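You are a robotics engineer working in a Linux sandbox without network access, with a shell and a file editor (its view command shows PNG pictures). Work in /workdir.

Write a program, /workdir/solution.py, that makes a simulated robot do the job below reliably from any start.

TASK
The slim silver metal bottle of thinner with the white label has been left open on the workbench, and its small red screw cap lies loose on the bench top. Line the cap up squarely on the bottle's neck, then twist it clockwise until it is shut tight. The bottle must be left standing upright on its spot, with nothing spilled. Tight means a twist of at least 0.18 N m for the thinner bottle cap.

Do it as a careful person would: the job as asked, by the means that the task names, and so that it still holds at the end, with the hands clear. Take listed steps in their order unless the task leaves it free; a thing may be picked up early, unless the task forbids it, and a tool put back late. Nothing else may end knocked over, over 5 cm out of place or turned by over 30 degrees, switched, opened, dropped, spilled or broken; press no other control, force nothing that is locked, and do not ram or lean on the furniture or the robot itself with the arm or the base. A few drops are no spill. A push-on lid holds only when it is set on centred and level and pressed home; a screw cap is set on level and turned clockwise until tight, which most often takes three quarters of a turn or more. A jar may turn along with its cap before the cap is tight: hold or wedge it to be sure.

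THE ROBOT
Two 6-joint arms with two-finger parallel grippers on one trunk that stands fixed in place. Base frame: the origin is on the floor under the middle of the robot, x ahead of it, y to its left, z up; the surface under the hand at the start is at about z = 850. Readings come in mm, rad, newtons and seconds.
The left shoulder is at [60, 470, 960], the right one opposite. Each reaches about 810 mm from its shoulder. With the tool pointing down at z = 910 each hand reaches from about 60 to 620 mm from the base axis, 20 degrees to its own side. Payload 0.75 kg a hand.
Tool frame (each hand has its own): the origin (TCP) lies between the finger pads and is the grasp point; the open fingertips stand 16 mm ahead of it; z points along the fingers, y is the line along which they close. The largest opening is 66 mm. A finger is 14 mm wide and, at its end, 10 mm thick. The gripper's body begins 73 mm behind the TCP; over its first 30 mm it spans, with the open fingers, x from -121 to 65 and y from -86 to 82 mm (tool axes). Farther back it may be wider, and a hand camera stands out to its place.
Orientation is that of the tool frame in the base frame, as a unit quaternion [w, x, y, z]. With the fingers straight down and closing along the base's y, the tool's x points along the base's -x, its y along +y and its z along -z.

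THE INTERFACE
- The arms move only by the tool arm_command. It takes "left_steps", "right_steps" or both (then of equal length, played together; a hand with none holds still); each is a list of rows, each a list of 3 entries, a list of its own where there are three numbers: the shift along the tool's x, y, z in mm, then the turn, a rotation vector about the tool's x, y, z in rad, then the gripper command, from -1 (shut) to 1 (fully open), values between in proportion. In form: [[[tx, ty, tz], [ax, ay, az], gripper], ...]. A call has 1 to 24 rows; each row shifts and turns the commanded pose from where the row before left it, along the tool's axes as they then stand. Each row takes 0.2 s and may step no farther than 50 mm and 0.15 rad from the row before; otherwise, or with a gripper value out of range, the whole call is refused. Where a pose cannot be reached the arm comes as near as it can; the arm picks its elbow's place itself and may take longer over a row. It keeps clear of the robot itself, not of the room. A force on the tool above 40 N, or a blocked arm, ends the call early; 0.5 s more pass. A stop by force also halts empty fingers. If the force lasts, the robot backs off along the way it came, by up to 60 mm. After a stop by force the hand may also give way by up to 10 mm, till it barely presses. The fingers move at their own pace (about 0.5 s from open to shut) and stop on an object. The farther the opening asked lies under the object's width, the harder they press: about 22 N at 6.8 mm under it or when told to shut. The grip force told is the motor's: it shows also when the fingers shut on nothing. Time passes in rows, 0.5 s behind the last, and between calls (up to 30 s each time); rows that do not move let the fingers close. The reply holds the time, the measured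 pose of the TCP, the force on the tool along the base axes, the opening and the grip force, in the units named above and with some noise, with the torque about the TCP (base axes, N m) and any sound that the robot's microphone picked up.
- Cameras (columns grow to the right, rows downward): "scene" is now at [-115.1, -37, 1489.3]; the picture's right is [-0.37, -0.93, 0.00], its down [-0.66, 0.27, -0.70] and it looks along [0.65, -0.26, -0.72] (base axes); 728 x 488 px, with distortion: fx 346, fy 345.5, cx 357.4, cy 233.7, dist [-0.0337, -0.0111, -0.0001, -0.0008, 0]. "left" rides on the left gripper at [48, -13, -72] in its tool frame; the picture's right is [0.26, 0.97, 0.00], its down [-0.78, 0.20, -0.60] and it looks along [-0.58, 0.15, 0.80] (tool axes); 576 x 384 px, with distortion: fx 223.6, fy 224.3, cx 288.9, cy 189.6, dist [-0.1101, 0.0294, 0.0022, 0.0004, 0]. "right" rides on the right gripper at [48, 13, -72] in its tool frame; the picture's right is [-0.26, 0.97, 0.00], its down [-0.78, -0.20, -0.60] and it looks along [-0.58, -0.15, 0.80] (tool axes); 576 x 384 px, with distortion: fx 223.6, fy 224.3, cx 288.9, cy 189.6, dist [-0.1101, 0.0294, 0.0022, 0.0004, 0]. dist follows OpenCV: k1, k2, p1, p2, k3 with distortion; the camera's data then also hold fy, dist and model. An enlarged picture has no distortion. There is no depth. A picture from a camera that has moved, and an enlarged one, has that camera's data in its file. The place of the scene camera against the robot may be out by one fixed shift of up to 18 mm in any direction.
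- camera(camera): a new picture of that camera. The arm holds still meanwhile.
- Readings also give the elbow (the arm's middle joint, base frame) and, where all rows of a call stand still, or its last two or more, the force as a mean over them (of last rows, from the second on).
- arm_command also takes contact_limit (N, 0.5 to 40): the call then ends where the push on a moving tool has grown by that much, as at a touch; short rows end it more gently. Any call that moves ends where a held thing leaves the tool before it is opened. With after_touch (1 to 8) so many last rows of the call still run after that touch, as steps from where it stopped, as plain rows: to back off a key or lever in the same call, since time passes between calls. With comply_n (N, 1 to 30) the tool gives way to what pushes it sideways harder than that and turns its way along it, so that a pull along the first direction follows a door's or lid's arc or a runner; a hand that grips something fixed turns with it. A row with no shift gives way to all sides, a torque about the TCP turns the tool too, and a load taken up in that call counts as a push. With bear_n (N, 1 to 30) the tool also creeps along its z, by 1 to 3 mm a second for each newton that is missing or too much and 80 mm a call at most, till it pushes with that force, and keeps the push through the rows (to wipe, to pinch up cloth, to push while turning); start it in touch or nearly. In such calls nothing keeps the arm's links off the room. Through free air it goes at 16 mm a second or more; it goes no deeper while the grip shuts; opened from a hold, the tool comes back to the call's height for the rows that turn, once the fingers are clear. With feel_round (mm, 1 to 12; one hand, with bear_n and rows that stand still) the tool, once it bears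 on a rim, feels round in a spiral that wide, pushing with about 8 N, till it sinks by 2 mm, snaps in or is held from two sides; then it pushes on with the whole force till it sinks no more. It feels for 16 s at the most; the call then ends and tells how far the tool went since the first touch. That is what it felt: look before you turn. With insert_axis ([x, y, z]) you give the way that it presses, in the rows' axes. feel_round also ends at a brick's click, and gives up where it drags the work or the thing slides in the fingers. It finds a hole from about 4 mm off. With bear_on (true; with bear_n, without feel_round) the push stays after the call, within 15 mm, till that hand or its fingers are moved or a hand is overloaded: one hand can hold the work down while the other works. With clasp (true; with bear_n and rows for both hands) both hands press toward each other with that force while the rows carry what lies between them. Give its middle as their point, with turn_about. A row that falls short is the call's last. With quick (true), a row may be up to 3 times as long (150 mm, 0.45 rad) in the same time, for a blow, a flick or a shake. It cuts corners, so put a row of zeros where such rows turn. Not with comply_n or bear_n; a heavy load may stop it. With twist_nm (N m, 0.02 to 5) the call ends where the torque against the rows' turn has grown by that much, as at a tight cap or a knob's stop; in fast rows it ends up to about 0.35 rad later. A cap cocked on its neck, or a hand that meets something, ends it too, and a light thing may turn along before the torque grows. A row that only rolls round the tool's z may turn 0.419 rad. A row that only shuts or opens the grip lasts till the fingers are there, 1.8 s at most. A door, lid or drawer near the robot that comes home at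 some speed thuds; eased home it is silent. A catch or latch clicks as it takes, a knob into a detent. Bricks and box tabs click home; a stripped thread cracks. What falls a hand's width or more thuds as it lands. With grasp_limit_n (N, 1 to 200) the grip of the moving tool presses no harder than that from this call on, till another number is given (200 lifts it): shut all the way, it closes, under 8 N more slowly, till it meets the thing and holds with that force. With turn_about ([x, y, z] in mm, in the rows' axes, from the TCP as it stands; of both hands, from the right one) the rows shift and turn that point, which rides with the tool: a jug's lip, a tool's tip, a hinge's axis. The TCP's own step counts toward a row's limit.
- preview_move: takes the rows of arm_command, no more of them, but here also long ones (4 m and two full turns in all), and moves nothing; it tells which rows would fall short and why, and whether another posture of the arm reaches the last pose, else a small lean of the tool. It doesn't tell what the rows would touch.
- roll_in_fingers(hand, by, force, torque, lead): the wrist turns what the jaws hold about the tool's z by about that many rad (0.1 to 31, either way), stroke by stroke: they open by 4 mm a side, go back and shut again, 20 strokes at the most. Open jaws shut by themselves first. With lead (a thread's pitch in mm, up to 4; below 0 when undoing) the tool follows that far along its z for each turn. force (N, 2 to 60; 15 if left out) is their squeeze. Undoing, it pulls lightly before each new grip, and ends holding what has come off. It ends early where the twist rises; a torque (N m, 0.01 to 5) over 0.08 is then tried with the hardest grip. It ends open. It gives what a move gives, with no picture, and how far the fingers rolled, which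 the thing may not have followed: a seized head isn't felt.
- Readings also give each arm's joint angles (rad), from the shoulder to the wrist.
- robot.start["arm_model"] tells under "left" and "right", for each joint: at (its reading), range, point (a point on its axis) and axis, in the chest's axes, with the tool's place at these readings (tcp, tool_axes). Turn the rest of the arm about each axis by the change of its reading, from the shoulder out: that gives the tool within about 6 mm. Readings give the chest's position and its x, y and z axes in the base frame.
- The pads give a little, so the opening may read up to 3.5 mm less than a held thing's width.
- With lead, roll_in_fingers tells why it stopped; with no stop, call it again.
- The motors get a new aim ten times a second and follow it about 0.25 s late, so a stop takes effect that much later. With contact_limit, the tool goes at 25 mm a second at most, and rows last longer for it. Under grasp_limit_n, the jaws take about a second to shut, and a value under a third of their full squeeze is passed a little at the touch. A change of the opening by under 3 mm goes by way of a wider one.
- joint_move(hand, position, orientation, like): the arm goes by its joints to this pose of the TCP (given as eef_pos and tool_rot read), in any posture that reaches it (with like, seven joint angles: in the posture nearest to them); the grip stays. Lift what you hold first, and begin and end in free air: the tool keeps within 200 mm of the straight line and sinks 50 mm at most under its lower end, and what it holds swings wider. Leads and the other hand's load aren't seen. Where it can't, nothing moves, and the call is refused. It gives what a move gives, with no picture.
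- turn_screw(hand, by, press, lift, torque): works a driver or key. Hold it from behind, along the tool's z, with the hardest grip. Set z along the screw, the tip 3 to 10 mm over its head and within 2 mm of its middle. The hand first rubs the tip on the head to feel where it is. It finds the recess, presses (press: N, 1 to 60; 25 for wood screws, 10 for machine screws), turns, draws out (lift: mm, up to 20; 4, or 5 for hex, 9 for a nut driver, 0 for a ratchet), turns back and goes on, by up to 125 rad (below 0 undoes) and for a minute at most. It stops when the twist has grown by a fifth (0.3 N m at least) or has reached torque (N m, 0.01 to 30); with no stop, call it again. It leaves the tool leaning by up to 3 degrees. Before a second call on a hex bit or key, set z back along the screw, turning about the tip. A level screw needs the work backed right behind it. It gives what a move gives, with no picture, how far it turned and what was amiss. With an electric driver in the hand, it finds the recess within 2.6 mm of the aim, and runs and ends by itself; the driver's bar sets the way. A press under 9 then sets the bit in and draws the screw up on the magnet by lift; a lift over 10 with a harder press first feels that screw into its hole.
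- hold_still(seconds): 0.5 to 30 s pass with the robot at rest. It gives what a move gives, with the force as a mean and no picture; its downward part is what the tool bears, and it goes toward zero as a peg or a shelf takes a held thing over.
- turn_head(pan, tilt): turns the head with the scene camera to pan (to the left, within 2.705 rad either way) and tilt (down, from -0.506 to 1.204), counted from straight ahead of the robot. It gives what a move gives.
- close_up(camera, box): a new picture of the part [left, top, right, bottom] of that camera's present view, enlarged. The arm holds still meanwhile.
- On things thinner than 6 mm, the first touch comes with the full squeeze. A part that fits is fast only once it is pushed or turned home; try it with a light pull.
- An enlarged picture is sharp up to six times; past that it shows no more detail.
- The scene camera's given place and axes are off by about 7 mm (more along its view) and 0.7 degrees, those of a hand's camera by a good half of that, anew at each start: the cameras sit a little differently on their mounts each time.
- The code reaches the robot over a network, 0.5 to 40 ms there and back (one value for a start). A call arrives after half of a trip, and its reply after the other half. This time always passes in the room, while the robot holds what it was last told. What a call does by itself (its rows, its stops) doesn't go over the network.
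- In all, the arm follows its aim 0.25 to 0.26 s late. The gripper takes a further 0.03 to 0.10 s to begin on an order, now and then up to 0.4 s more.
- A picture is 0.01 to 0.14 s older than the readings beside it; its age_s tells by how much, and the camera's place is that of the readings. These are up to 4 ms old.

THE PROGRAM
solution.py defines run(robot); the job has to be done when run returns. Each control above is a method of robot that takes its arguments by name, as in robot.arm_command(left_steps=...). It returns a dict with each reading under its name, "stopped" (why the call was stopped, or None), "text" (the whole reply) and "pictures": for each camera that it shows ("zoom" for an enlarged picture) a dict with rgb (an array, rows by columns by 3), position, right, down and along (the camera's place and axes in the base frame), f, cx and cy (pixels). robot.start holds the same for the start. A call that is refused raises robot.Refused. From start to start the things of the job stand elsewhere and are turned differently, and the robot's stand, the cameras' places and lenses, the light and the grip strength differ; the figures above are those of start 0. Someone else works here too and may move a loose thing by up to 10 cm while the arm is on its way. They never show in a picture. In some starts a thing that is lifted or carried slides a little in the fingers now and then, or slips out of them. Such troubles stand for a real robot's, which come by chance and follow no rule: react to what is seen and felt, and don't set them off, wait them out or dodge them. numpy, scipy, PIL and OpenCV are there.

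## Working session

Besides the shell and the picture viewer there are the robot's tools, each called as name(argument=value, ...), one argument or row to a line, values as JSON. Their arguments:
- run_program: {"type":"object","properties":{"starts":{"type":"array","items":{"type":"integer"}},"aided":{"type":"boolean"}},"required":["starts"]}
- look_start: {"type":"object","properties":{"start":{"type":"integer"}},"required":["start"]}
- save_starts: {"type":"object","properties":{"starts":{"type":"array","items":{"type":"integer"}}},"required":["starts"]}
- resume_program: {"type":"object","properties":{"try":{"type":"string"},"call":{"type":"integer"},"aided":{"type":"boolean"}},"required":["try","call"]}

Start 0 reads:
t: 0.0
left_eef_pos: [268.0, 112.3, 1124.7]
left_tool_rot: [-0.003, 0.0, 1.0, 0.005]
left_ft_force: [-0.5, 0.9, -1.0]
left_wrist_torque: [0.0, 0.03, 0.01]
left_gripper_width: 66.0
left_grip_force: 0.1
left_joint angles: [1.044, 0.239, 0.0, 1.037, 0.0, 1.878, 1.044]
left_elbow: [126.0, 360.0, 1236.1]
right_eef_pos: [263.2, -121.6, 1131.0]
right_tool_rot: [-0.002, 0.0, 1.0, -0.005]
right_ft_force: [0.4, 0.6, 0.4]
right_wrist_torque: [-0.01, 0.04, 0.0]
right_gripper_width: 66.0
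right_grip_force: 0.1
right_joint angles: [1.044, 0.206, 0.0, 1.065, -0.002, 1.885, 1.042]
right_elbow: [119.0, -364.4, 1239.6]
chest position: [-0.0, 0.1, 960.1]
chest axes: [[1.0, -0.0002, 0.0], [0.0002, 1.0, 0.0], [0.0, 0.0, 1.0]]
head pan, tilt: [-0.382, 0.798]
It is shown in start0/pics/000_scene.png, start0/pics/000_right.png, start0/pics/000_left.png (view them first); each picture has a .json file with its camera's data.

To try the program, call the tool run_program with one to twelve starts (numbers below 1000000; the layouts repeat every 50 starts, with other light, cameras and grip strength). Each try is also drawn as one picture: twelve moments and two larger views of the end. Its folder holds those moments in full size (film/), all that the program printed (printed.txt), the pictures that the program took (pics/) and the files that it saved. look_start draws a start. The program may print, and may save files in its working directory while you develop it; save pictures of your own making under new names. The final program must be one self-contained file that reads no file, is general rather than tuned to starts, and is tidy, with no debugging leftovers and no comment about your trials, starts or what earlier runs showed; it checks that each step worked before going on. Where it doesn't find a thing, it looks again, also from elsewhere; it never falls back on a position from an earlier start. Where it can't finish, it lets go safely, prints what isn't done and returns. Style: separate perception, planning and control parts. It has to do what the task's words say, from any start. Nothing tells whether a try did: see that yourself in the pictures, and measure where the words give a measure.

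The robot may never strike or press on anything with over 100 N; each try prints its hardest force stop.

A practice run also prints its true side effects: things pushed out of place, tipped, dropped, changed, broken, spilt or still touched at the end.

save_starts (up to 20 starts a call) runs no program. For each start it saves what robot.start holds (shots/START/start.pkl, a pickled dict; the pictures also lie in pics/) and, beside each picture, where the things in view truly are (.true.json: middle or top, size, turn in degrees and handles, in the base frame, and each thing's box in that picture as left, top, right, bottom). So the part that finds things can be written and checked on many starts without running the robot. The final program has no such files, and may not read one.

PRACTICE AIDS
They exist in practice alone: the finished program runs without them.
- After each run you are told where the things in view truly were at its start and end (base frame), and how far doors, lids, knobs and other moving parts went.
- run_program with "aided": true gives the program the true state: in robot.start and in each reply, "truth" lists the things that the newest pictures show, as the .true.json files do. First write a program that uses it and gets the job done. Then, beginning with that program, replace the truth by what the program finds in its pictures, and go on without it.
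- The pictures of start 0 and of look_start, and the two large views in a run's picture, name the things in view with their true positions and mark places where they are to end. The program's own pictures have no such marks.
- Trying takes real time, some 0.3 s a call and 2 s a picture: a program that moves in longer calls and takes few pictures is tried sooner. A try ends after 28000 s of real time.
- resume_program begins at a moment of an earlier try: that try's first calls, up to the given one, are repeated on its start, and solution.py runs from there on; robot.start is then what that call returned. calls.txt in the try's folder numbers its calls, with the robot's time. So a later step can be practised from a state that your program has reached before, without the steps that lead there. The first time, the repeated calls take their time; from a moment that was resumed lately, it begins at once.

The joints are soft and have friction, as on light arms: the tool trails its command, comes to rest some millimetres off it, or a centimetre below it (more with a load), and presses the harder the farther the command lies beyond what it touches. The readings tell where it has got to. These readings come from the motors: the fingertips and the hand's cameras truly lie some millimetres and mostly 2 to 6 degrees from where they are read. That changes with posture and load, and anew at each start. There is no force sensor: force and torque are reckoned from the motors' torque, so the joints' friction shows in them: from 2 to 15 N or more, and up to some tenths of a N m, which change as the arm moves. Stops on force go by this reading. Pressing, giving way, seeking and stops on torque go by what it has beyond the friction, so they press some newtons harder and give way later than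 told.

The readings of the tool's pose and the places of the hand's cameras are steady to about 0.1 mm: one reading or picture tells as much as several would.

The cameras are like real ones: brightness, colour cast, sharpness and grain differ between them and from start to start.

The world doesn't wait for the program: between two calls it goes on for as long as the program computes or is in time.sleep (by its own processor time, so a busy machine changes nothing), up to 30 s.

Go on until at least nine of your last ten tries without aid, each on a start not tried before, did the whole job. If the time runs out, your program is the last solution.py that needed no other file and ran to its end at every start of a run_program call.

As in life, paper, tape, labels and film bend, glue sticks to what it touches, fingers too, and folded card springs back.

```bash
cd /workdir; ls -laR . | head -50; cat start0/pics/*.json; python3 -V; nproc; free -g; pip list 2>/dev/null
```

```text
.:
total 16
drwxr-xr-x  4 agent agent 4096 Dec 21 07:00 .
drwxr-xr-x 22 root  root  4096 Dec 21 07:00 ..
drwxr-xr-x  2 agent agent 4096 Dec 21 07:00 pics
drwxr-xr-x  3 agent agent 4096 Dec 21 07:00 start0

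./pics:
total 8
drwxr-xr-x 2 agent agent 4096 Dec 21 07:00 .
drwxr-xr-x 4 agent agent 4096 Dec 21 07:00 ..

./start0:
total 12
drwxr-xr-x 3 agent agent 4096 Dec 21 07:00 .
drwxr-xr-x 4 agent agent 4096 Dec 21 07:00 ..
drwxr-xr-x 2 agent agent 4096 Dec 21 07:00 pics

./start0/pics:
total 1016
drwxr-xr-x 2 agent agent   4096 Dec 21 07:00 .
drwxr-xr-x 3 agent agent   4096 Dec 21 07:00 ..
-rw-r--r-- 1 agent agent    272 Jan  1  1970 000_left.json
-rw-r--r-- 1 agent agent 288804 Jan  1  1970 000_left.png
-rw-r--r-- 1 agent agent    276 Jan  1  1970 000_right.json
-rw-r--r-- 1 agent agent 282382 Jan  1  1970 000_right.png
-rw-r--r-- 1 agent agent    277 Jan  1  1970 000_scene.json
-rw-r--r-- 1 agent agent 442656 Jan  1  1970 000_scene.png
{"position": [220.3, 99.0, 1196.7], "right": [-0.2532, 0.9673, 0.0108], "down": [0.779, 0.1973, 0.5952], "along": [0.5737, 0.1591, -0.8035], "f": 223.6, "cx": 288.9, "cy": 189.6, "fy": 224.3, "dist": [-0.1101, 0.0294, 0.0022, 0.0004, 0], "model": "radial", "age_s": 0.039}{"position": [215.3, -107.3, 1203.3], "right": [0.2572, 0.9663, -0.0125], "down": [0.7781, -0.1994, 0.5957], "along": [0.5731, -0.163, -0.8031], "f": 223.6, "cx": 288.9, "cy": 189.6, "fy": 224.3, "dist": [-0.1101, 0.0294, 0.0022, 0.0004, 0], "model": "radial", "age_s": 0.025}{"position": [-115.1, -37.0, 1489.3], "right": [-0.3732, -0.9278, 0.0], "down": [-0.664, 0.2671, -0.6984], "along": [0.648, -0.2606, -0.7157], "f": 346.0, "cx": 357.4, "cy": 233.7, "fy": 345.5, "dist": [-0.0337, -0.0111, -0.0001, -0.0008, 0], "model": "radial", "age_s": 0.042}Python 3.13.15
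2
               total        used        free      shared  buff/cache   available
Mem:               3           0           3           0           0           3
Swap:              0           0           0
```

View /workdir/start0/pics/000_scene.png

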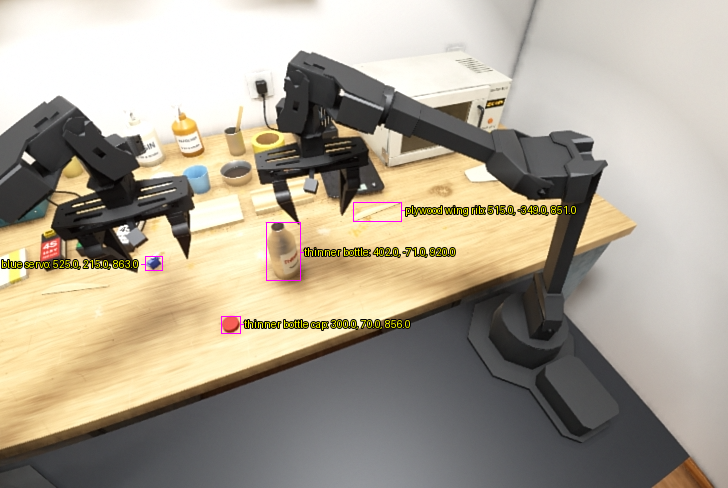

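View /workdir/start0/pics/000_right.png

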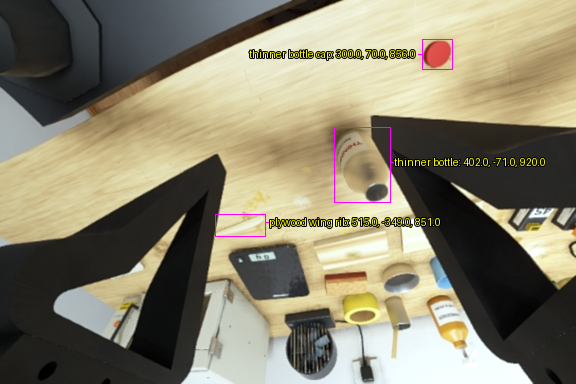

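View /workdir/start0/pics/000_left.png

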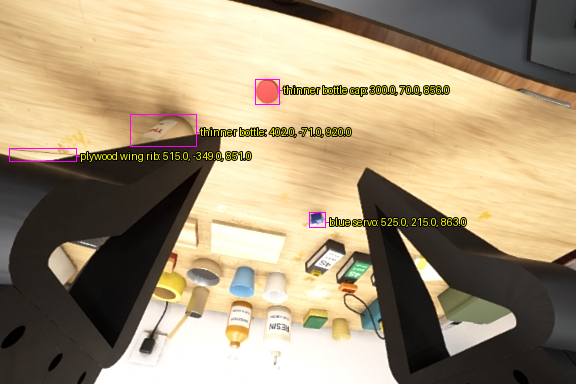

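save_starts(
  starts=[0,1,2,3,4,5,6,7,8,9,10,11,12,13,14,15,16,17,18,19],
)

```text
shots/0: start.pkl, pics/000_scene.true.json, pics/000_right.true.json, pics/000_left.true.json
shots/1: start.pkl, pics/000_scene.true.json, pics/000_right.true.json, pics/000_left.true.json
shots/2: start.pkl, pics/000_scene.true.json, pics/000_right.true.json, pics/000_left.true.json
shots/3: start.pkl, pics/000_scene.true.json, pics/000_right.true.json, pics/000_left.true.json
shots/4: start.pkl, pics/000_scene.true.json, pics/000_right.true.json, pics/000_left.true.json
shots/5: start.pkl, pics/000_scene.true.json, pics/000_right.true.json, pics/000_left.true.json
shots/6: start.pkl, pics/000_scene.true.json, pics/000_right.true.json, pics/000_left.true.json
shots/7: start.pkl, pics/000_scene.true.json, pics/000_right.true.json, pics/000_left.true.json
shots/8: start.pkl, pics/000_scene.true.json, pics/000_right.true.json, pics/000_left.true.json
shots/9: start.pkl, pics/000_scene.true.json, pics/000_right.true.json, pics/000_left.true.json
shots/10: start.pkl, pics/000_scene.true.json, pics/000_right.true.json, pics/000_left.true.json
shots/11: start.pkl, pics/000_scene.true.json, pics/000_right.true.json, pics/000_left.true.json
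shots/12: start.pkl, pics/000_scene.true.json, pics/000_right.true.json, pics/000_left.true.json
shots/13: start.pkl, pics/000_scene.true.json, pics/000_right.true.json, pics/000_left.true.json
shots/14: start.pkl, pics/000_scene.true.json, pics/000_right.true.json, pics/000_left.true.json
shots/15: start.pkl, pics/000_scene.true.json, pics/000_right.true.json, pics/000_left.true.json
shots/16: start.pkl, pics/000_scene.true.json, pics/000_right.true.json, pics/000_left.true.json
shots/17: start.pkl, pics/000_scene.true.json, pics/000_right.true.json, pics/000_left.true.json
shots/18: start.pkl, pics/000_scene.true.json, pics/000_right.true.json, pics/000_left.true.json
shots/19: start.pkl, pics/000_scene.true.json, pics/000_right.true.json, pics/000_left.true.json
```

```bash
cd /workdir; cat shots/0/pics/000_scene.true.json; echo; python3 -c "
import pickle, numpy as np
s=pickle.load(open('shots/0/start.pkl','rb'))
for k,v in s.items():
    if k=='pictures':
        for c,p in v.items(): print(c,{a:(b.shape if a=='rgb' else b) for a,b in p.items()})
    else: print(k,':',v)
"
```

```text
{"time_s": 0.0, "things": [{"name": "thinner bottle", "centre": [402.0, -71.0, 920.0], "size": [60.0, 60.0, 140.0], "yaw": -44.0, "tilt": 0, "foot_top_z": [850.0, 990.0], "box": [266, 222, 300, 280]}, {"name": "thinner bottle cap", "centre": [300.0, 70.0, 856.0], "size": [33.0, 33.0, 12.0], "yaw": -90.0, "tilt": 0, "foot_top_z": [850.0, 862.0], "box": [221, 316, 240, 333]}, {"name": "blue servo", "centre": [525.0, 215.0, 863.0], "size": [32.0, 12.0, 27.0], "yaw": -55.0, "tilt": 0, "foot_top_z": [850.0, 877.0], "box": [145, 256, 162, 270]}, {"name": "plywood wing rib", "centre": [515.0, -349.0, 851.0], "size": [150.0, 21.0, 3.0], "yaw": -82.0, "tilt": 0, "foot_top_z": [850.0, 853.0],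 "box": [353, 202, 401, 221]}]}
stopped : None
text : t: 0.0
left_eef_pos: [268.0, 112.3, 1124.7]
left_tool_rot: [-0.003, 0.0, 1.0, 0.005]
left_ft_force: [-0.5, 0.9, -1.0]
left_wrist_torque: [0.0, 0.03, 0.01]
left_gripper_width: 66.0
left_grip_force: 0.1
left_joint angles: [1.044, 0.239, 0.0, 1.037, 0.0, 1.878, 1.044]
left_elbow: [126.0, 360.0, 1236.1]
right_eef_pos: [263.2, -121.6, 1131.0]
right_tool_rot: [-0.002, 0.0, 1.0, -0.005]
right_ft_force: [0.4, 0.6, 0.4]
right_wrist_torque: [-0.01, 0.04, 0.0]
right_gripper_width: 66.0
right_grip_force: 0.1
right_joint angles: [1.044, 0.206, 0.0, 1.065, -0.002, 1.885, 1.042]
right_elbow: [119.0, -364.4, 1239.6]
chest position: [-0.0, 0.1, 960.1]
chest axes: [[1.0, -0.0002, 0.0], [0.0002, 1.0, 0.0], [0.0, 0.0, 1.0]]
head pan, tilt: [-0.382, 0.798]
t : 0.0
left_eef_pos : [268.0, 112.3, 1124.7]
left_tool_rot : [-0.003, 0.0, 1.0, 0.005]
left_ft_force : [-0.5, 0.9, -1.0]
left_wrist_torque : [0.0, 0.03, 0.01]
left_gripper_width : 66.0
left_grip_force : 0.1
left_joint angles : [1.044, 0.239, 0.0, 1.037, 0.0, 1.878, 1.044]
left_elbow : [126.0, 360.0, 1236.1]
right_eef_pos : [263.2, -121.6, 1131.0]
right_tool_rot : [-0.002, 0.0, 1.0, -0.005]
right_ft_force : [0.4, 0.6, 0.4]
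right_wrist_torque : [-0.01, 0.04, 0.0]
right_gripper_width : 66.0
right_grip_force : 0.1
right_joint angles : [1.044, 0.206, 0.0, 1.065, -0.002, 1.885, 1.042]
right_elbow : [119.0, -364.4, 1239.6]
chest position : [-0.0, 0.1, 960.1]
chest axes : [[1.0, -0.0002, 0.0], [0.0002, 1.0, 0.0], [0.0, 0.0, 1.0]]
head pan, tilt : [-0.382, 0.798]
scene {'position': array([-115.1,  -37. , 1489.3]), 'right': array([-0.3732, -0.9278,  0.    ]), 'down': array([-0.664 ,  0.2671, -0.6984]), 'along': array([ 0.648 , -0.2606, -0.7157]), 'f': 346.0, 'cx': 357.4, 'cy': 233.7, 'fy': 345.5, 'dist': array([-0.0337, -0.0111, -0.0001, -0.0008,  0.    ]), 'model': 'radial', 'age_s': 0.042, 'rgb': (488, 728, 3)}
right {'position': array([ 215.3, -107.3, 1203.3]), 'right': array([ 0.2572,  0.9663, -0.0125]), 'down': array([ 0.7781, -0.1994,  0.5957]), 'along': array([ 0.5731, -0.163 , -0.8031]), 'f': 223.6, 'cx': 288.9, 'cy': 189.6, 'fy': 224.3, 'dist': array([-0.1101,  0.0294,  0.0022,  0.0004,  0.    ]), 'model': 'radial', 'age_s': 0.025, 'rgb': (384, 576, 3)}
left {'position': array([ 220.3,   99. , 1196.7]), 'right': array([-0.2532,  0.9673,  0.0108]), 'down': array([0.779 , 0.1973, 0.5952]), 'along': array([ 0.5737,  0.1591, -0.8035]), 'f': 223.6, 'cx': 288.9, 'cy': 189.6, 'fy': 224.3, 'dist': array([-0.1101,  0.0294,  0.0022,  0.0004,  0.    ]), 'model': 'radial', 'age_s': 0.039, 'rgb': (384, 576, 3)}
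arm_model : {'left': {'at': [1.04458, 0.23894, 0.0, 1.03742, -0.0007, 1.87728, 1.04283], 'range': [[-3.05433, 3.05433], [-1.81514, 1.22173], [0.0, 0.0], [0.03491, 3.10669], [-3.05433, 3.05433], [-1.8326, 2.19911], [-3.05433, 3.05433]], 'point': [[60.0, 470.0, -48.1], [60.0, 470.0, 0.0], [60.0, 470.0, 0.0], [124.7, 358.6, 277.4], [220.9, 193.1, 335.4], [268.9, 110.3, 364.4], [268.3, 111.4, 259.7]], 'axis': [[0.0, 0.0, -1.0], [0.8647, 0.5023, 0.0], [0.0, 0.0, 0.0], [0.8647, 0.5023, 0.0], [-0.4807, 0.8275, -0.2902], [0.8646, 0.5024, 0.0006], [0.0055, -0.0107, 0.9999]], 'slides': [False, False, False, False, False, False, False], 'tcp': [267.9, 112.4, 164.7], 'tool_axes': [[-1.0, 0.0007, 0.0047], [0.0007, 0.9999, 0.0107], [-0.0047, 0.0107, -0.9999]]}, 'right': {'at': [1.04353, 0.20508, 0.0, 1.06413, -0.0014, 1.88426, 1.04144], 'range': [[-3.05433, 3.05433], [-1.81514, 1.22173], [0.0, 0.0], [0.03491, 3.10669], [-3.05433, 3.05433], [-1.8326, 2.19911], [-3.05433, 3.05433]], 'point': [[60.0, -470.0, -48.0], [60.0, -470.0, 0.0], [60.0, -470.0, 0.0], [120.1, -366.8, 281.6], [216.2, -201.8, 341.0], [264.3, -119.3, 370.7], [263.7, -120.4, 265.9]], 'axis': [[0.0, 0.0, 1.0], [-0.8641, 0.5032, 0.0], [0.0, 0.0, 0.0], [-0.8641, 0.5032, 0.0], [0.4805, 0.8252, 0.2969], [-0.8639, 0.5036, -0.0013], [-0.0049, -0.0111, -0.9999]], 'slides': [False, False, False, False, False, False, False], 'tcp': [263.3, -121.5, 170.9], 'tool_axes': [[-1.0, -0.0008, 0.0042], [-0.0008, 0.9999, -0.0111], [-0.0041, -0.0111, -0.9999]]}}
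```

save_starts(
  starts=[20,21,22,23,24,25,26,27,28,29,30,31,32,33,34,35,36,37,38,39],
)

```text
shots/20: start.pkl, pics/000_scene.true.json, pics/000_right.true.json, pics/000_left.true.json
shots/21: start.pkl, pics/000_scene.true.json, pics/000_right.true.json, pics/000_left.true.json
shots/22: start.pkl, pics/000_scene.true.json, pics/000_right.true.json, pics/000_left.true.json
shots/23: start.pkl, pics/000_scene.true.json, pics/000_right.true.json, pics/000_left.true.json
shots/24: start.pkl, pics/000_scene.true.json, pics/000_right.true.json, pics/000_left.true.json
shots/25: start.pkl, pics/000_scene.true.json, pics/000_right.true.json, pics/000_left.true.json
shots/26: start.pkl, pics/000_scene.true.json, pics/000_right.true.json, pics/000_left.true.json
shots/27: start.pkl, pics/000_scene.true.json, pics/000_right.true.json, pics/000_left.true.json
shots/28: start.pkl, pics/000_scene.true.json, pics/000_right.true.json, pics/000_left.true.json
shots/29: start.pkl, pics/000_scene.true.json, pics/000_right.true.json, pics/000_left.true.json
shots/30: start.pkl, pics/000_scene.true.json, pics/000_right.true.json, pics/000_left.true.json
shots/31: start.pkl, pics/000_scene.true.json, pics/000_right.true.json, pics/000_left.true.json
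shots/32: start.pkl, pics/000_scene.true.json, pics/000_right.true.json, pics/000_left.true.json
shots/33: start.pkl, pics/000_scene.true.json, pics/000_right.true.json, pics/000_left.true.json
shots/34: start.pkl, pics/000_scene.true.json, pics/000_right.true.json, pics/000_left.true.json
shots/35: start.pkl, pics/000_scene.true.json, pics/000_right.true.json, pics/000_left.true.json
shots/36: start.pkl, pics/000_scene.true.json, pics/000_right.true.json, pics/000_left.true.json
shots/37: start.pkl, pics/000_scene.true.json, pics/000_right.true.json, pics/000_left.true.json
shots/38: start.pkl, pics/000_scene.true.json, pics/000_right.true.json, pics/000_left.true.json
shots/39: start.pkl, pics/000_scene.true.json, pics/000_right.true.json, pics/000_left.true.json
```

save_starts(
  starts=[40,41,42,43,44,45,46,47,48,49],
)

```text
shots/40: start.pkl, pics/000_scene.true.json, pics/000_right.true.json, pics/000_left.true.json
shots/41: start.pkl, pics/000_scene.true.json, pics/000_right.true.json, pics/000_left.true.json
shots/42: start.pkl, pics/000_scene.true.json, pics/000_right.true.json, pics/000_left.true.json
shots/43: start.pkl, pics/000_scene.true.json, pics/000_right.true.json, pics/000_left.true.json
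shots/44: start.pkl, pics/000_scene.true.json, pics/000_right.true.json, pics/000_left.true.json
shots/45: start.pkl, pics/000_scene.true.json, pics/000_right.true.json, pics/000_left.true.json
shots/46: start.pkl, pics/000_scene.true.json, pics/000_right.true.json, pics/000_left.true.json
shots/47: start.pkl, pics/000_scene.true.json, pics/000_right.true.json, pics/000_left.true.json
shots/48: start.pkl, pics/000_scene.true.json, pics/000_right.true.json, pics/000_left.true.json
shots/49: start.pkl, pics/000_scene.true.json, pics/000_right.true.json, pics/000_left.true.json
```

```bash
cd /workdir; python3 -c "
import pickle, json, numpy as np
for i in range(50):
    s=pickle.load(open(f'shots/{i}/start.pkl','rb'))
    T={}
    seen={}
    for c in ['scene','left','right']:
        for t in json.load(open(f'shots/{i}/pics/000_{c}.true.json'))['things']:
            T[t['name']]=t; seen.setdefault(t['name'],[]).append(c[0])
    b=T.get('thinner bottle'); c=T.get('thinner bottle cap')
    print(i, 'B',b['centre'],b['size'],''.join(seen['thinner bottle']),'C',c['centre'],c['size'],c['tilt'],''.join(seen['thinner bottle cap']),s['head pan, tilt'],s['chest position'],s['left_eef_pos'],s['right_eef_pos'], s['left_gripper_width'])
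    print('      ',[(n,t['centre']) for n,t in T.items() if 'thinner' not in n])
"
```

```text
0 B [402.0, -71.0, 920.0] [60.0, 60.0, 140.0] slr C [300.0, 70.0, 856.0] [33.0, 33.0, 12.0] 0 slr [-0.382, 0.798] [-0.0, 0.1, 960.1] [268.0, 112.3, 1124.7] [263.2, -121.6, 1131.0] 66.0
       [('blue servo', [525.0, 215.0, 863.0]), ('plywood wing rib', [515.0, -349.0, 851.0])]
1 B [441.0, -65.0, 920.0] [60.0, 60.0, 140.0] slr C [350.0, 70.0, 856.0] [33.0, 33.0, 12.0] 0 slr [0.112, 0.759] [0.0, -0.0, 959.9] [272.9, 100.0, 1095.7] [303.8, -182.7, 1096.5] 65.8
       [('plywood wing rib', [566.0, -349.0, 851.0]), ('blue servo', [575.0, 215.0, 863.0])]
2 B [439.0, -86.0, 920.0] [60.0, 60.0, 140.0] slr C [350.0, 70.0, 856.0] [33.0, 33.0, 12.0] 0 slr [-0.119, 0.728] [-0.1, -0.1, 960.0] [271.5, 101.3, 1096.0] [306.0, -739.6, 1082.4] 66.0
       [('foam tailplane', [587.0, -811.0, 854.0]), ('blue servo', [575.0, 215.0, 863.0])]
3 B [334.0, -126.0, 920.0] [60.0, 60.0, 140.0] slr C [300.0, 70.0, 856.0] [33.0, 33.0, 12.0] 0 slr [-0.34, 1.077] [0.0, 0.2, 960.0] [287.0, 43.1, 1094.4] [293.6, -198.3, 1123.3] 65.7
       [('blue servo', [525.0, 215.0, 863.0]), ('plywood wing rib', [516.0, -349.0, 851.0]), ('plywood panel', [655.0, 80.0, 856.0]), ('bench scale tare button', [598.0, -379.0, 869.0])]
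4 B [443.0, -143.0, 920.0] [60.0, 60.0, 140.0] slr C [350.0, 20.0, 856.0] [33.0, 33.0, 12.0] 0 slr [-0.016, 0.782] [-0.1, 0.2, 959.9] [289.4, 26.7, 1095.0] [300.1, -188.3, 1096.8] 65.9
       [('blue servo', [575.0, 165.0, 863.0]), ('plywood wing rib', [565.0, -399.0, 851.0])]
5 B [301.0, -36.0, 920.0] [60.0, 60.0, 140.0] slr C [350.0, 70.0, 856.0] [33.0, 33.0, 12.0] 0 slr [-0.272, 0.92] [-0.1, -0.0, 960.0] [274.1, 95.5, 1095.2] [266.3, -114.9, 1132.5] 66.0
       [('blue servo', [575.0, 215.0, 863.0])]
6 B [443.0, 41.0, 920.0] [60.0, 60.0, 140.0] slr C [350.0, 70.0, 856.0] [33.0, 33.0, 12.0] 0 slr [-0.187, 0.714] [-0.0, 0.0, 960.1] [260.3, 129.1, 1097.3] [283.9, -59.5, 1095.2] 66.0
       [('blue servo', [575.0, 215.0, 863.0])]
7 B [493.0, -163.0, 920.0] [60.0, 60.0, 140.0] slr C [400.0, 20.0, 856.0] [33.0, 33.0, 12.0] 0 slr [-0.264, 0.585] [-0.1, -0.1, 959.9] [282.4, 67.3, 1095.5] [302.8, -183.4, 1097.2] 66.0
       [('blue servo', [625.0, 165.0, 863.0]), ('plywood wing rib', [615.0, -399.0, 851.0])]
8 B [419.0, -98.0, 920.0] [60.0, 60.0, 140.0] slr C [350.0, 20.0, 856.0] [33.0, 33.0, 12.0] 0 slr [0.215, 0.944] [-0.0, 0.1, 959.9] [280.1, 76.2, 1094.4] [338.3, -246.4, 1097.1] 66.1
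       [('plywood wing rib', [566.0, -399.0, 851.0]), ('blue servo', [575.0, 165.0, 863.0]), ('bench scale tare button', [648.0, -429.0, 869.0]), ('spruce block', [705.0, -170.0, 859.0])]
9 B [370.0, -144.0, 920.0] [60.0, 60.0, 140.0] slr C [400.0, 70.0, 856.0] [33.0, 33.0, 12.0] 0 slr [-0.321, 0.88] [-0.0, -0.2, 960.1] [288.3, 37.3, 1095.6] [310.7, -170.3, 1097.0] 66.1
       [('plywood wing rib', [616.0, -349.0, 851.0]), ('blue servo', [625.0, 215.0, 863.0])]
10 B [444.0, -38.0, 920.0] [60.0, 60.0, 140.0] slr C [400.0, 120.0, 856.0] [33.0, 33.0, 12.0] 0 slr [-0.257, 0.841] [0.0, -0.2, 960.1] [307.3, 176.6, 1140.4] [336.1, -709.2, 1087.5] 65.9
       [('foam tailplane', [637.0, -760.0, 854.0]), ('blue servo', [625.0, 265.0, 863.0])]
11 B [410.0, 69.0, 920.0] [60.0, 60.0, 140.0] slr C [350.0, 120.0, 856.0] [33.0, 33.0, 12.0] 0 slr [0.265, 0.96] [0.1, -0.2, 960.0] [288.9, 205.7, 1144.6] [289.0, -26.0, 1094.7] 66.3
       [('blue servo', [575.0, 265.0, 863.0])]
12 B [332.0, -68.0, 920.0] [60.0, 60.0, 140.0] slr C [400.0, 20.0, 856.0] [33.0, 33.0, 12.0] 0 slr [-0.175, 0.726] [-0.1, -0.0, 959.9] [269.5, 107.3, 1096.2] [312.5, -168.0, 1130.7] 66.1
       [('blue servo', [625.0, 165.0, 863.0])]
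13 B [370.0, 19.0, 920.0] [60.0, 60.0, 140.0] slr C [400.0, 120.0, 856.0] [33.0, 33.0, 12.0] 0 slr [0.351, 1.052] [0.2, 0.1, 959.9] [260.8, 128.2, 1096.5] [280.2, -74.6, 1095.5] 65.9
       []
14 B [348.0, -20.0, 920.0] [60.0, 60.0, 140.0] slr C [350.0, 70.0, 856.0] [33.0, 33.0, 12.0] 0 slr [-0.424, 1.075] [-0.0, 0.1, 960.0] [269.4, 107.6, 1095.7] [315.7, -160.5, 1096.1] 65.6
       [('plywood wing rib', [566.0, -349.0, 851.0]), ('blue servo', [575.0, 215.0, 863.0])]
15 B [358.0, -156.0, 920.0] [60.0, 60.0, 140.0] slr C [350.0, 20.0, 856.0] [33.0, 33.0, 12.0] 0 slr [-0.208, 1.028] [-0.1, -0.1, 959.9] [289.3, 29.2, 1094.6] [335.7, -250.2, 1096.6] 65.8
       [('plywood wing rib', [566.0, -399.0, 851.0]), ('blue servo', [575.0, 165.0, 863.0]), ('bench scale tare button', [648.0, -429.0, 869.0]), ('spruce block', [705.0, -170.0, 859.0])]
16 B [477.0, -116.0, 920.0] [60.0, 60.0, 140.0] slr C [350.0, 70.0, 856.0] [33.0, 33.0, 12.0] 0 slr [-0.428, 0.86] [0.1, -0.1, 960.0] [270.6, 105.6, 1096.0] [315.2, -161.2, 1096.5] 65.9
       [('plywood wing rib', [566.0, -349.0, 851.0]), ('blue servo', [575.0, 215.0, 863.0])]
17 B [450.0, -86.0, 920.0] [60.0, 60.0, 140.0] slr C [350.0, 120.0, 856.0] [33.0, 33.0, 12.0] 0 slr [-0.225, 0.826] [-0.1, -0.0, 960.0] [274.4, 94.9, 1095.2] [261.5, -124.5, 1095.9] 66.0
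       [('plywood wing rib', [565.0, -299.0, 851.0]), ('blue servo', [575.0, 265.0, 863.0])]
18 B [491.0, -21.0, 920.0] [60.0, 60.0, 140.0] slr C [350.0, 70.0, 856.0] [33.0, 33.0, 12.0] 0 slr [0.302, 0.937] [0.0, 0.3, 959.9] [269.9, 106.8, 1095.6] [316.0, -160.3, 1096.3] 66.0
       [('plywood wing rib', [566.0, -349.0, 851.0]), ('blue servo', [575.0, 215.0, 863.0])]
19 B [300.0, -82.0, 920.0] [60.0, 60.0, 140.0] slr C [350.0, 70.0, 856.0] [33.0, 33.0, 12.0] 0 slr [0.07, 0.958] [-0.0, -0.0, 960.1] [268.2, 110.1, 1117.5] [297.7, -191.9, 1096.6] 65.8
       [('plywood wing rib', [565.0, -349.0, 851.0]), ('blue servo', [575.0, 215.0, 863.0])]
20 B [410.0, -56.0, 920.0] [60.0, 60.0, 140.0] slr C [350.0, 20.0, 856.0] [33.0, 33.0, 12.0] 0 slr [-0.124, 1.042] [-0.0, -0.0, 960.1] [269.6, 106.6, 1095.4] [306.2, -178.1, 1097.0] 66.1
       [('blue servo', [575.0, 165.0, 863.0]), ('plywood wing rib', [565.0, -399.0, 851.0])]
21 B [492.0, -111.0, 920.0] [60.0, 60.0, 140.0] slr C [350.0, 20.0, 856.0] [33.0, 33.0, 12.0] 0 slr [-0.489, 0.665] [-0.0, 0.1, 959.9] [284.8, 55.2, 1094.8] [299.7, -188.5, 1097.0] 66.2
       [('blue servo', [575.0, 165.0, 863.0]), ('plywood wing rib', [565.0, -399.0, 851.0])]
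22 B [325.0, -147.0, 920.0] [60.0, 60.0, 140.0] slr C [300.0, 20.0, 856.0] [33.0, 33.0, 12.0] 0 slr [-0.513, 0.923] [-0.0, 0.1, 960.1] [396.1, 469.3, 1093.2] [398.8, -323.3, 1096.9] 65.8
       [('plywood wing rib', [525.0, 338.0, 851.0]), ('bench scale tare button', [598.0, -429.0, 869.0]), ('glued foam panel', [630.0, 535.0, 857.0]), ('red flight pack', [660.0, 400.0, 869.0]), ('bench scale', [690.0, -385.0, 859.0]), ('spruce block', [655.0, -170.0, 859.0]), ('green flight pack', [675.0, 312.0, 869.0]), ('top drawer', [413.0, 575.0, 711.0]), ('blue servo', [525.0, 165.0, 863.0]), ("blue servo's arm", [531.0, 156.0, 878.0]), ('voltage checker', [715.0, 309.0, 893.0]), ('battery box lid', [683.0, 730.0, 921.0]), ('white flight pack', [650.0, 224.0, 869.0])]
23 B [488.0, -77.0, 920.0] [60.0, 60.0, 140.0] slr C [400.0, 20.0, 856.0] [33.0, 33.0, 12.0] 0 slr [-0.318, 0.97] [0.1, 0.0, 960.0] [282.1, 66.5, 1095.6] [306.2, -178.5, 1097.7] 66.1
       [('blue servo', [625.0, 165.0, 863.0]), ('plywood wing rib', [616.0, -399.0, 851.0])]
24 B [483.0, -101.0, 920.0] [60.0, 60.0, 140.0] slr C [350.0, 70.0, 856.0] [33.0, 33.0, 12.0] 0 slr [0.255, 0.754] [0.1, 0.0, 960.0] [283.1, 64.4, 1095.5] [301.6, -744.0, 1084.0] 66.0
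       [('foam tailplane', [587.0, -811.0, 854.0]), ('blue servo', [575.0, 215.0, 863.0])]
25 B [410.0, -81.0, 920.0] [60.0, 60.0, 140.0] slr C [400.0, 20.0, 856.0] [33.0, 33.0, 12.0] 0 slr [-0.398, 0.77] [-0.1, 0.1, 960.0] [271.7, 102.1, 1096.0] [305.8, -178.3, 1097.3] 66.2
       [('blue servo', [625.0, 165.0, 863.0]), ('plywood wing rib', [615.0, -399.0, 851.0])]
26 B [404.0, -127.0, 920.0] [60.0, 60.0, 140.0] slr C [350.0, 20.0, 856.0] [33.0, 33.0, 12.0] 0 slr [0.143, 0.855] [-0.1, 0.2, 960.0] [287.7, 38.9, 1094.5] [328.4, -259.2, 1096.8] 66.0
       [('plywood wing rib', [566.0, -399.0, 851.0]), ('blue servo', [575.0, 165.0, 863.0]), ('bench scale tare button', [648.0, -429.0, 869.0])]
27 B [387.0, -106.0, 920.0] [60.0, 60.0, 140.0] slr C [400.0, 120.0, 856.0] [33.0, 33.0, 12.0] 0 slr [0.222, 0.827] [0.0, 0.1, 960.1] [280.6, 75.7, 1095.6] [268.0, -110.9, 1096.2] 66.0
       [("blue servo's arm", [631.0, 256.0, 878.0])]
28 B [334.0, -30.0, 920.0] [60.0, 60.0, 140.0] slr C [400.0, 120.0, 856.0] [33.0, 33.0, 12.0] 0 slr [-0.147, 1.045] [-0.1, 0.1, 959.9] [267.5, 112.6, 1095.9] [277.9, -83.8, 1095.9] 65.9
       []
29 B [352.0, -26.0, 920.0] [60.0, 60.0, 140.0] slr C [300.0, 120.0, 856.0] [33.0, 33.0, 12.0] 0 slr [-0.213, 0.778] [0.1, -0.0, 960.1] [260.1, 129.0, 1095.8] [269.0, -109.2, 1095.8] 66.1
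       [('blue servo', [525.0, 265.0, 863.0]), ('plywood wing rib', [515.0, -299.0, 851.0])]
30 B [471.0, 38.0, 920.0] [60.0, 60.0, 140.0] slr C [350.0, 120.0, 856.0] [33.0, 33.0, 12.0] 0 slr [0.129, 0.958] [0.1, -0.0, 960.1] [297.1, 193.6, 1096.7] [279.2, -78.8, 1095.3] 66.0
       [('blue servo', [575.0, 265.0, 863.0]), ('plywood wing rib', [565.0, -299.0, 851.0])]
31 B [407.0, -106.0, 920.0] [60.0, 60.0, 140.0] slr C [350.0, 120.0, 856.0] [33.0, 33.0, 12.0] 0 slr [-0.117, 0.658] [0.1, -0.0, 960.0] [270.6, 104.5, 1096.0] [307.6, -739.5, 1084.6] 65.9
       [('foam tailplane', [587.0, -760.0, 854.0]), ('blue servo', [575.0, 265.0, 863.0])]
32 B [356.0, -120.0, 920.0] [60.0, 60.0, 140.0] slr C [300.0, 20.0, 856.0] [33.0, 33.0, 12.0] 0 slr [0.241, 0.902] [-0.1, -0.1, 959.9] [285.0, 56.2, 1094.8] [375.4, -312.5, 1097.0] 66.0
       [('plywood wing rib', [525.0, 338.0, 851.0]), ('bench scale tare button', [598.0, -429.0, 869.0]), ("blue servo's arm", [531.0, 156.0, 878.0]), ('blue servo', [525.0, 165.0, 863.0]), ('spruce block', [655.0, -170.0, 859.0]), ('bench scale', [690.0, -385.0, 859.0]), ('plywood panel', [655.0, 30.0, 856.0])]
33 B [405.0, -147.0, 920.0] [60.0, 60.0, 140.0] slr C [400.0, 70.0, 856.0] [33.0, 33.0, 12.0] 0 slr [-0.262, 0.785] [0.2, 0.0, 960.2] [281.6, 71.3, 1117.5] [296.6, -193.6, 1096.8] 66.4
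       [('plywood wing rib', [616.0, -349.0, 851.0])]
34 B [318.0, -78.0, 920.0] [60.0, 60.0, 140.0] slr C [350.0, 70.0, 856.0] [33.0, 33.0, 12.0] 0 slr [-0.276, 0.981] [0.0, 0.1, 960.0] [273.5, 97.3, 1096.1] [306.2, -177.9, 1097.1] 65.9
       [('plywood wing rib', [566.0, -349.0, 851.0]), ('blue servo', [575.0, 215.0, 863.0])]
35 B [456.0, -52.0, 920.0] [60.0, 60.0, 140.0] slr C [400.0, 70.0, 856.0] [33.0, 33.0, 12.0] 0 slr [0.304, 0.618] [0.2, 0.0, 960.0] [271.2, 103.5, 1096.3] [321.2, -725.2, 1083.6] 66.2
       [('foam tailplane', [637.0, -810.0, 854.0]), ('blue servo', [625.0, 215.0, 863.0])]
36 B [286.0, -3.0, 920.0] [60.0, 60.0, 140.0] slr C [350.0, 20.0, 856.0] [33.0, 33.0, 12.0] 0 slr [0.323, 1.126] [-0.1, -0.0, 959.8] [274.2, 94.4, 1095.2] [277.8, -83.2, 1096.2] 66.0
       [('blue servo', [575.0, 165.0, 863.0])]
37 B [389.0, -158.0, 920.0] [60.0, 60.0, 140.0] slr C [400.0, 70.0, 856.0] [33.0, 33.0, 12.0] 0 slr [0.091, 0.668] [-0.0, 0.1, 960.0] [288.7, 33.1, 1094.8] [304.4, -181.4, 1129.6] 66.2
       [('plywood wing rib', [615.0, -349.0, 851.0]), ('blue servo', [625.0, 215.0, 863.0])]
38 B [453.0, -52.0, 920.0] [60.0, 60.0, 140.0] slr C [350.0, 20.0, 856.0] [33.0, 33.0, 12.0] 0 slr [0.11, 0.972] [-0.0, -0.1, 960.0] [269.9, 107.1, 1095.1] [260.3, -127.2, 1096.5] 65.8
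       [('blue servo', [575.0, 165.0, 863.0])]
39 B [357.0, -86.0, 920.0] [60.0, 60.0, 140.0] slr C [350.0, 70.0, 856.0] [33.0, 33.0, 12.0] 0 slr [0.155, 1.03] [-0.0, 0.2, 960.1] [272.8, 99.7, 1096.5] [301.0, -187.0, 1097.0] 66.0
       [('plywood wing rib', [565.0, -349.0, 851.0]), ('blue servo', [575.0, 215.0, 863.0])]
40 B [292.0, -92.0, 920.0] [60.0, 60.0, 140.0] slr C [350.0, 70.0, 856.0] [33.0, 33.0, 12.0] 0 slr [0.26, 0.944] [0.1, 0.0, 959.9] [280.0, 76.4, 1095.4] [307.6, -175.8, 1096.8] 66.1
       [('plywood wing rib', [565.0, -349.0, 851.0]), ('blue servo', [575.0, 215.0, 863.0])]
41 B [467.0, -163.0, 920.0] [60.0, 60.0, 140.0] slr C [350.0, 20.0, 856.0] [33.0, 33.0, 12.0] 0 slr [0.016, 0.768] [-0.0, 0.1, 960.3] [285.3, 53.7, 1095.0] [269.5, -230.3, 1142.8] 65.9
       [('blue servo', [575.0, 165.0, 863.0]), ('plywood wing rib', [565.0, -399.0, 851.0])]
42 B [302.0, -70.0, 920.0] [60.0, 60.0, 140.0] slr C [350.0, 120.0, 856.0] [33.0, 33.0, 12.0] 0 slr [0.264, 1.012] [-0.1, 0.1, 960.0] [269.6, 106.5, 1096.5] [271.0, -102.2, 1095.6] 66.1
       [('blue servo', [575.0, 265.0, 863.0]), ('plywood wing rib', [566.0, -299.0, 851.0])]
43 B [306.0, -54.0, 920.0] [60.0, 60.0, 140.0] slr C [350.0, 70.0, 856.0] [33.0, 33.0, 12.0] 0 slr [0.18, 1.009] [-0.1, -0.1, 960.1] [265.1, 117.1, 1134.8] [308.8, -173.8, 1096.4] 66.2
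       [('plywood wing rib', [566.0, -349.0, 851.0]), ('blue servo', [575.0, 215.0, 863.0])]
44 B [345.0, -52.0, 920.0] [60.0, 60.0, 140.0] slr C [400.0, 120.0, 856.0] [33.0, 33.0, 12.0] 0 slr [-0.346, 1.004] [0.1, -0.1, 959.9] [271.3, 104.0, 1096.0] [274.8, -91.8, 1095.7] 65.8
       []
45 B [506.0, -43.0, 920.0] [60.0, 60.0, 140.0] slr C [400.0, 120.0, 856.0] [33.0, 33.0, 12.0] 0 slr [-0.087, 0.677] [-0.1, -0.1, 960.0] [269.0, 109.5, 1095.3] [259.0, -129.8, 1096.3] 65.8
       []
46 B [475.0, 14.0, 920.0] [60.0, 60.0, 140.0] slr C [350.0, 70.0, 856.0] [33.0, 33.0, 12.0] 0 slr [0.234, 0.944] [-0.1, -0.0, 960.0] [305.1, 180.7, 1096.4] [276.6, -87.0, 1096.2] 66.2
       [('blue servo', [575.0, 215.0, 863.0]), ('plywood wing rib', [575.0, 388.0, 851.0])]
47 B [333.0, 52.0, 920.0] [60.0, 60.0, 140.0] slr C [400.0, 70.0, 856.0] [33.0, 33.0, 12.0] 0 slr [0.401, 0.859] [0.1, 0.1, 959.9] [333.4, 253.5, 1097.0] [283.5, -61.1, 1094.9] 65.8
       [('blue servo', [625.0, 215.0, 863.0]), ('plywood wing rib', [625.0, 388.0, 851.0])]
48 B [388.0, -66.0, 920.0] [60.0, 60.0, 140.0] slr C [300.0, 70.0, 856.0] [33.0, 33.0, 12.0] 0 slr [0.15, 0.962] [-0.0, 0.1, 960.0] [280.3, 73.8, 1095.8] [264.5, -119.7, 1096.0] 66.2
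       [('blue servo', [525.0, 215.0, 863.0]), ('plywood wing rib', [515.0, -349.0, 851.0]), ('plywood panel', [655.0, 80.0, 856.0])]
49 B [526.0, 25.0, 920.0] [60.0, 60.0, 140.0] slr C [400.0, 120.0, 856.0] [33.0, 33.0, 12.0] 0 slr [-0.155, 0.85] [0.2, -0.0, 960.0] [301.4, 185.9, 1097.5] [354.5, -686.4, 1080.9] 65.9
       [('foam tailplane', [637.0, -761.0, 854.0]), ('blue servo', [625.0, 265.0, 863.0])]
```

```bash
cd /workdir; mkdir -p view; python3 -c "
import pickle, numpy as np, cv2
for k in range(0,50,9):
    ims=[]
    for i in range(k,k+9):
        s=pickle.load(open(f'shots/{i%50}/start.pkl','rb'))
        im=s['pictures']['scene']['rgb'][:,:,::-1].copy()
        cv2.putText(im,str(i),(10,30),0,1,(0,0,255),2)
        ims.append(cv2.resize(im,(640,429),interpolation=cv2.INTER_AREA))
    cv2.imwrite(f'view/sc{k}.jpg',np.vstack([np.hstack(ims[j:j+3]) for j in (0,3,6)]),[1,90])
"
```

```text
(no output)
```

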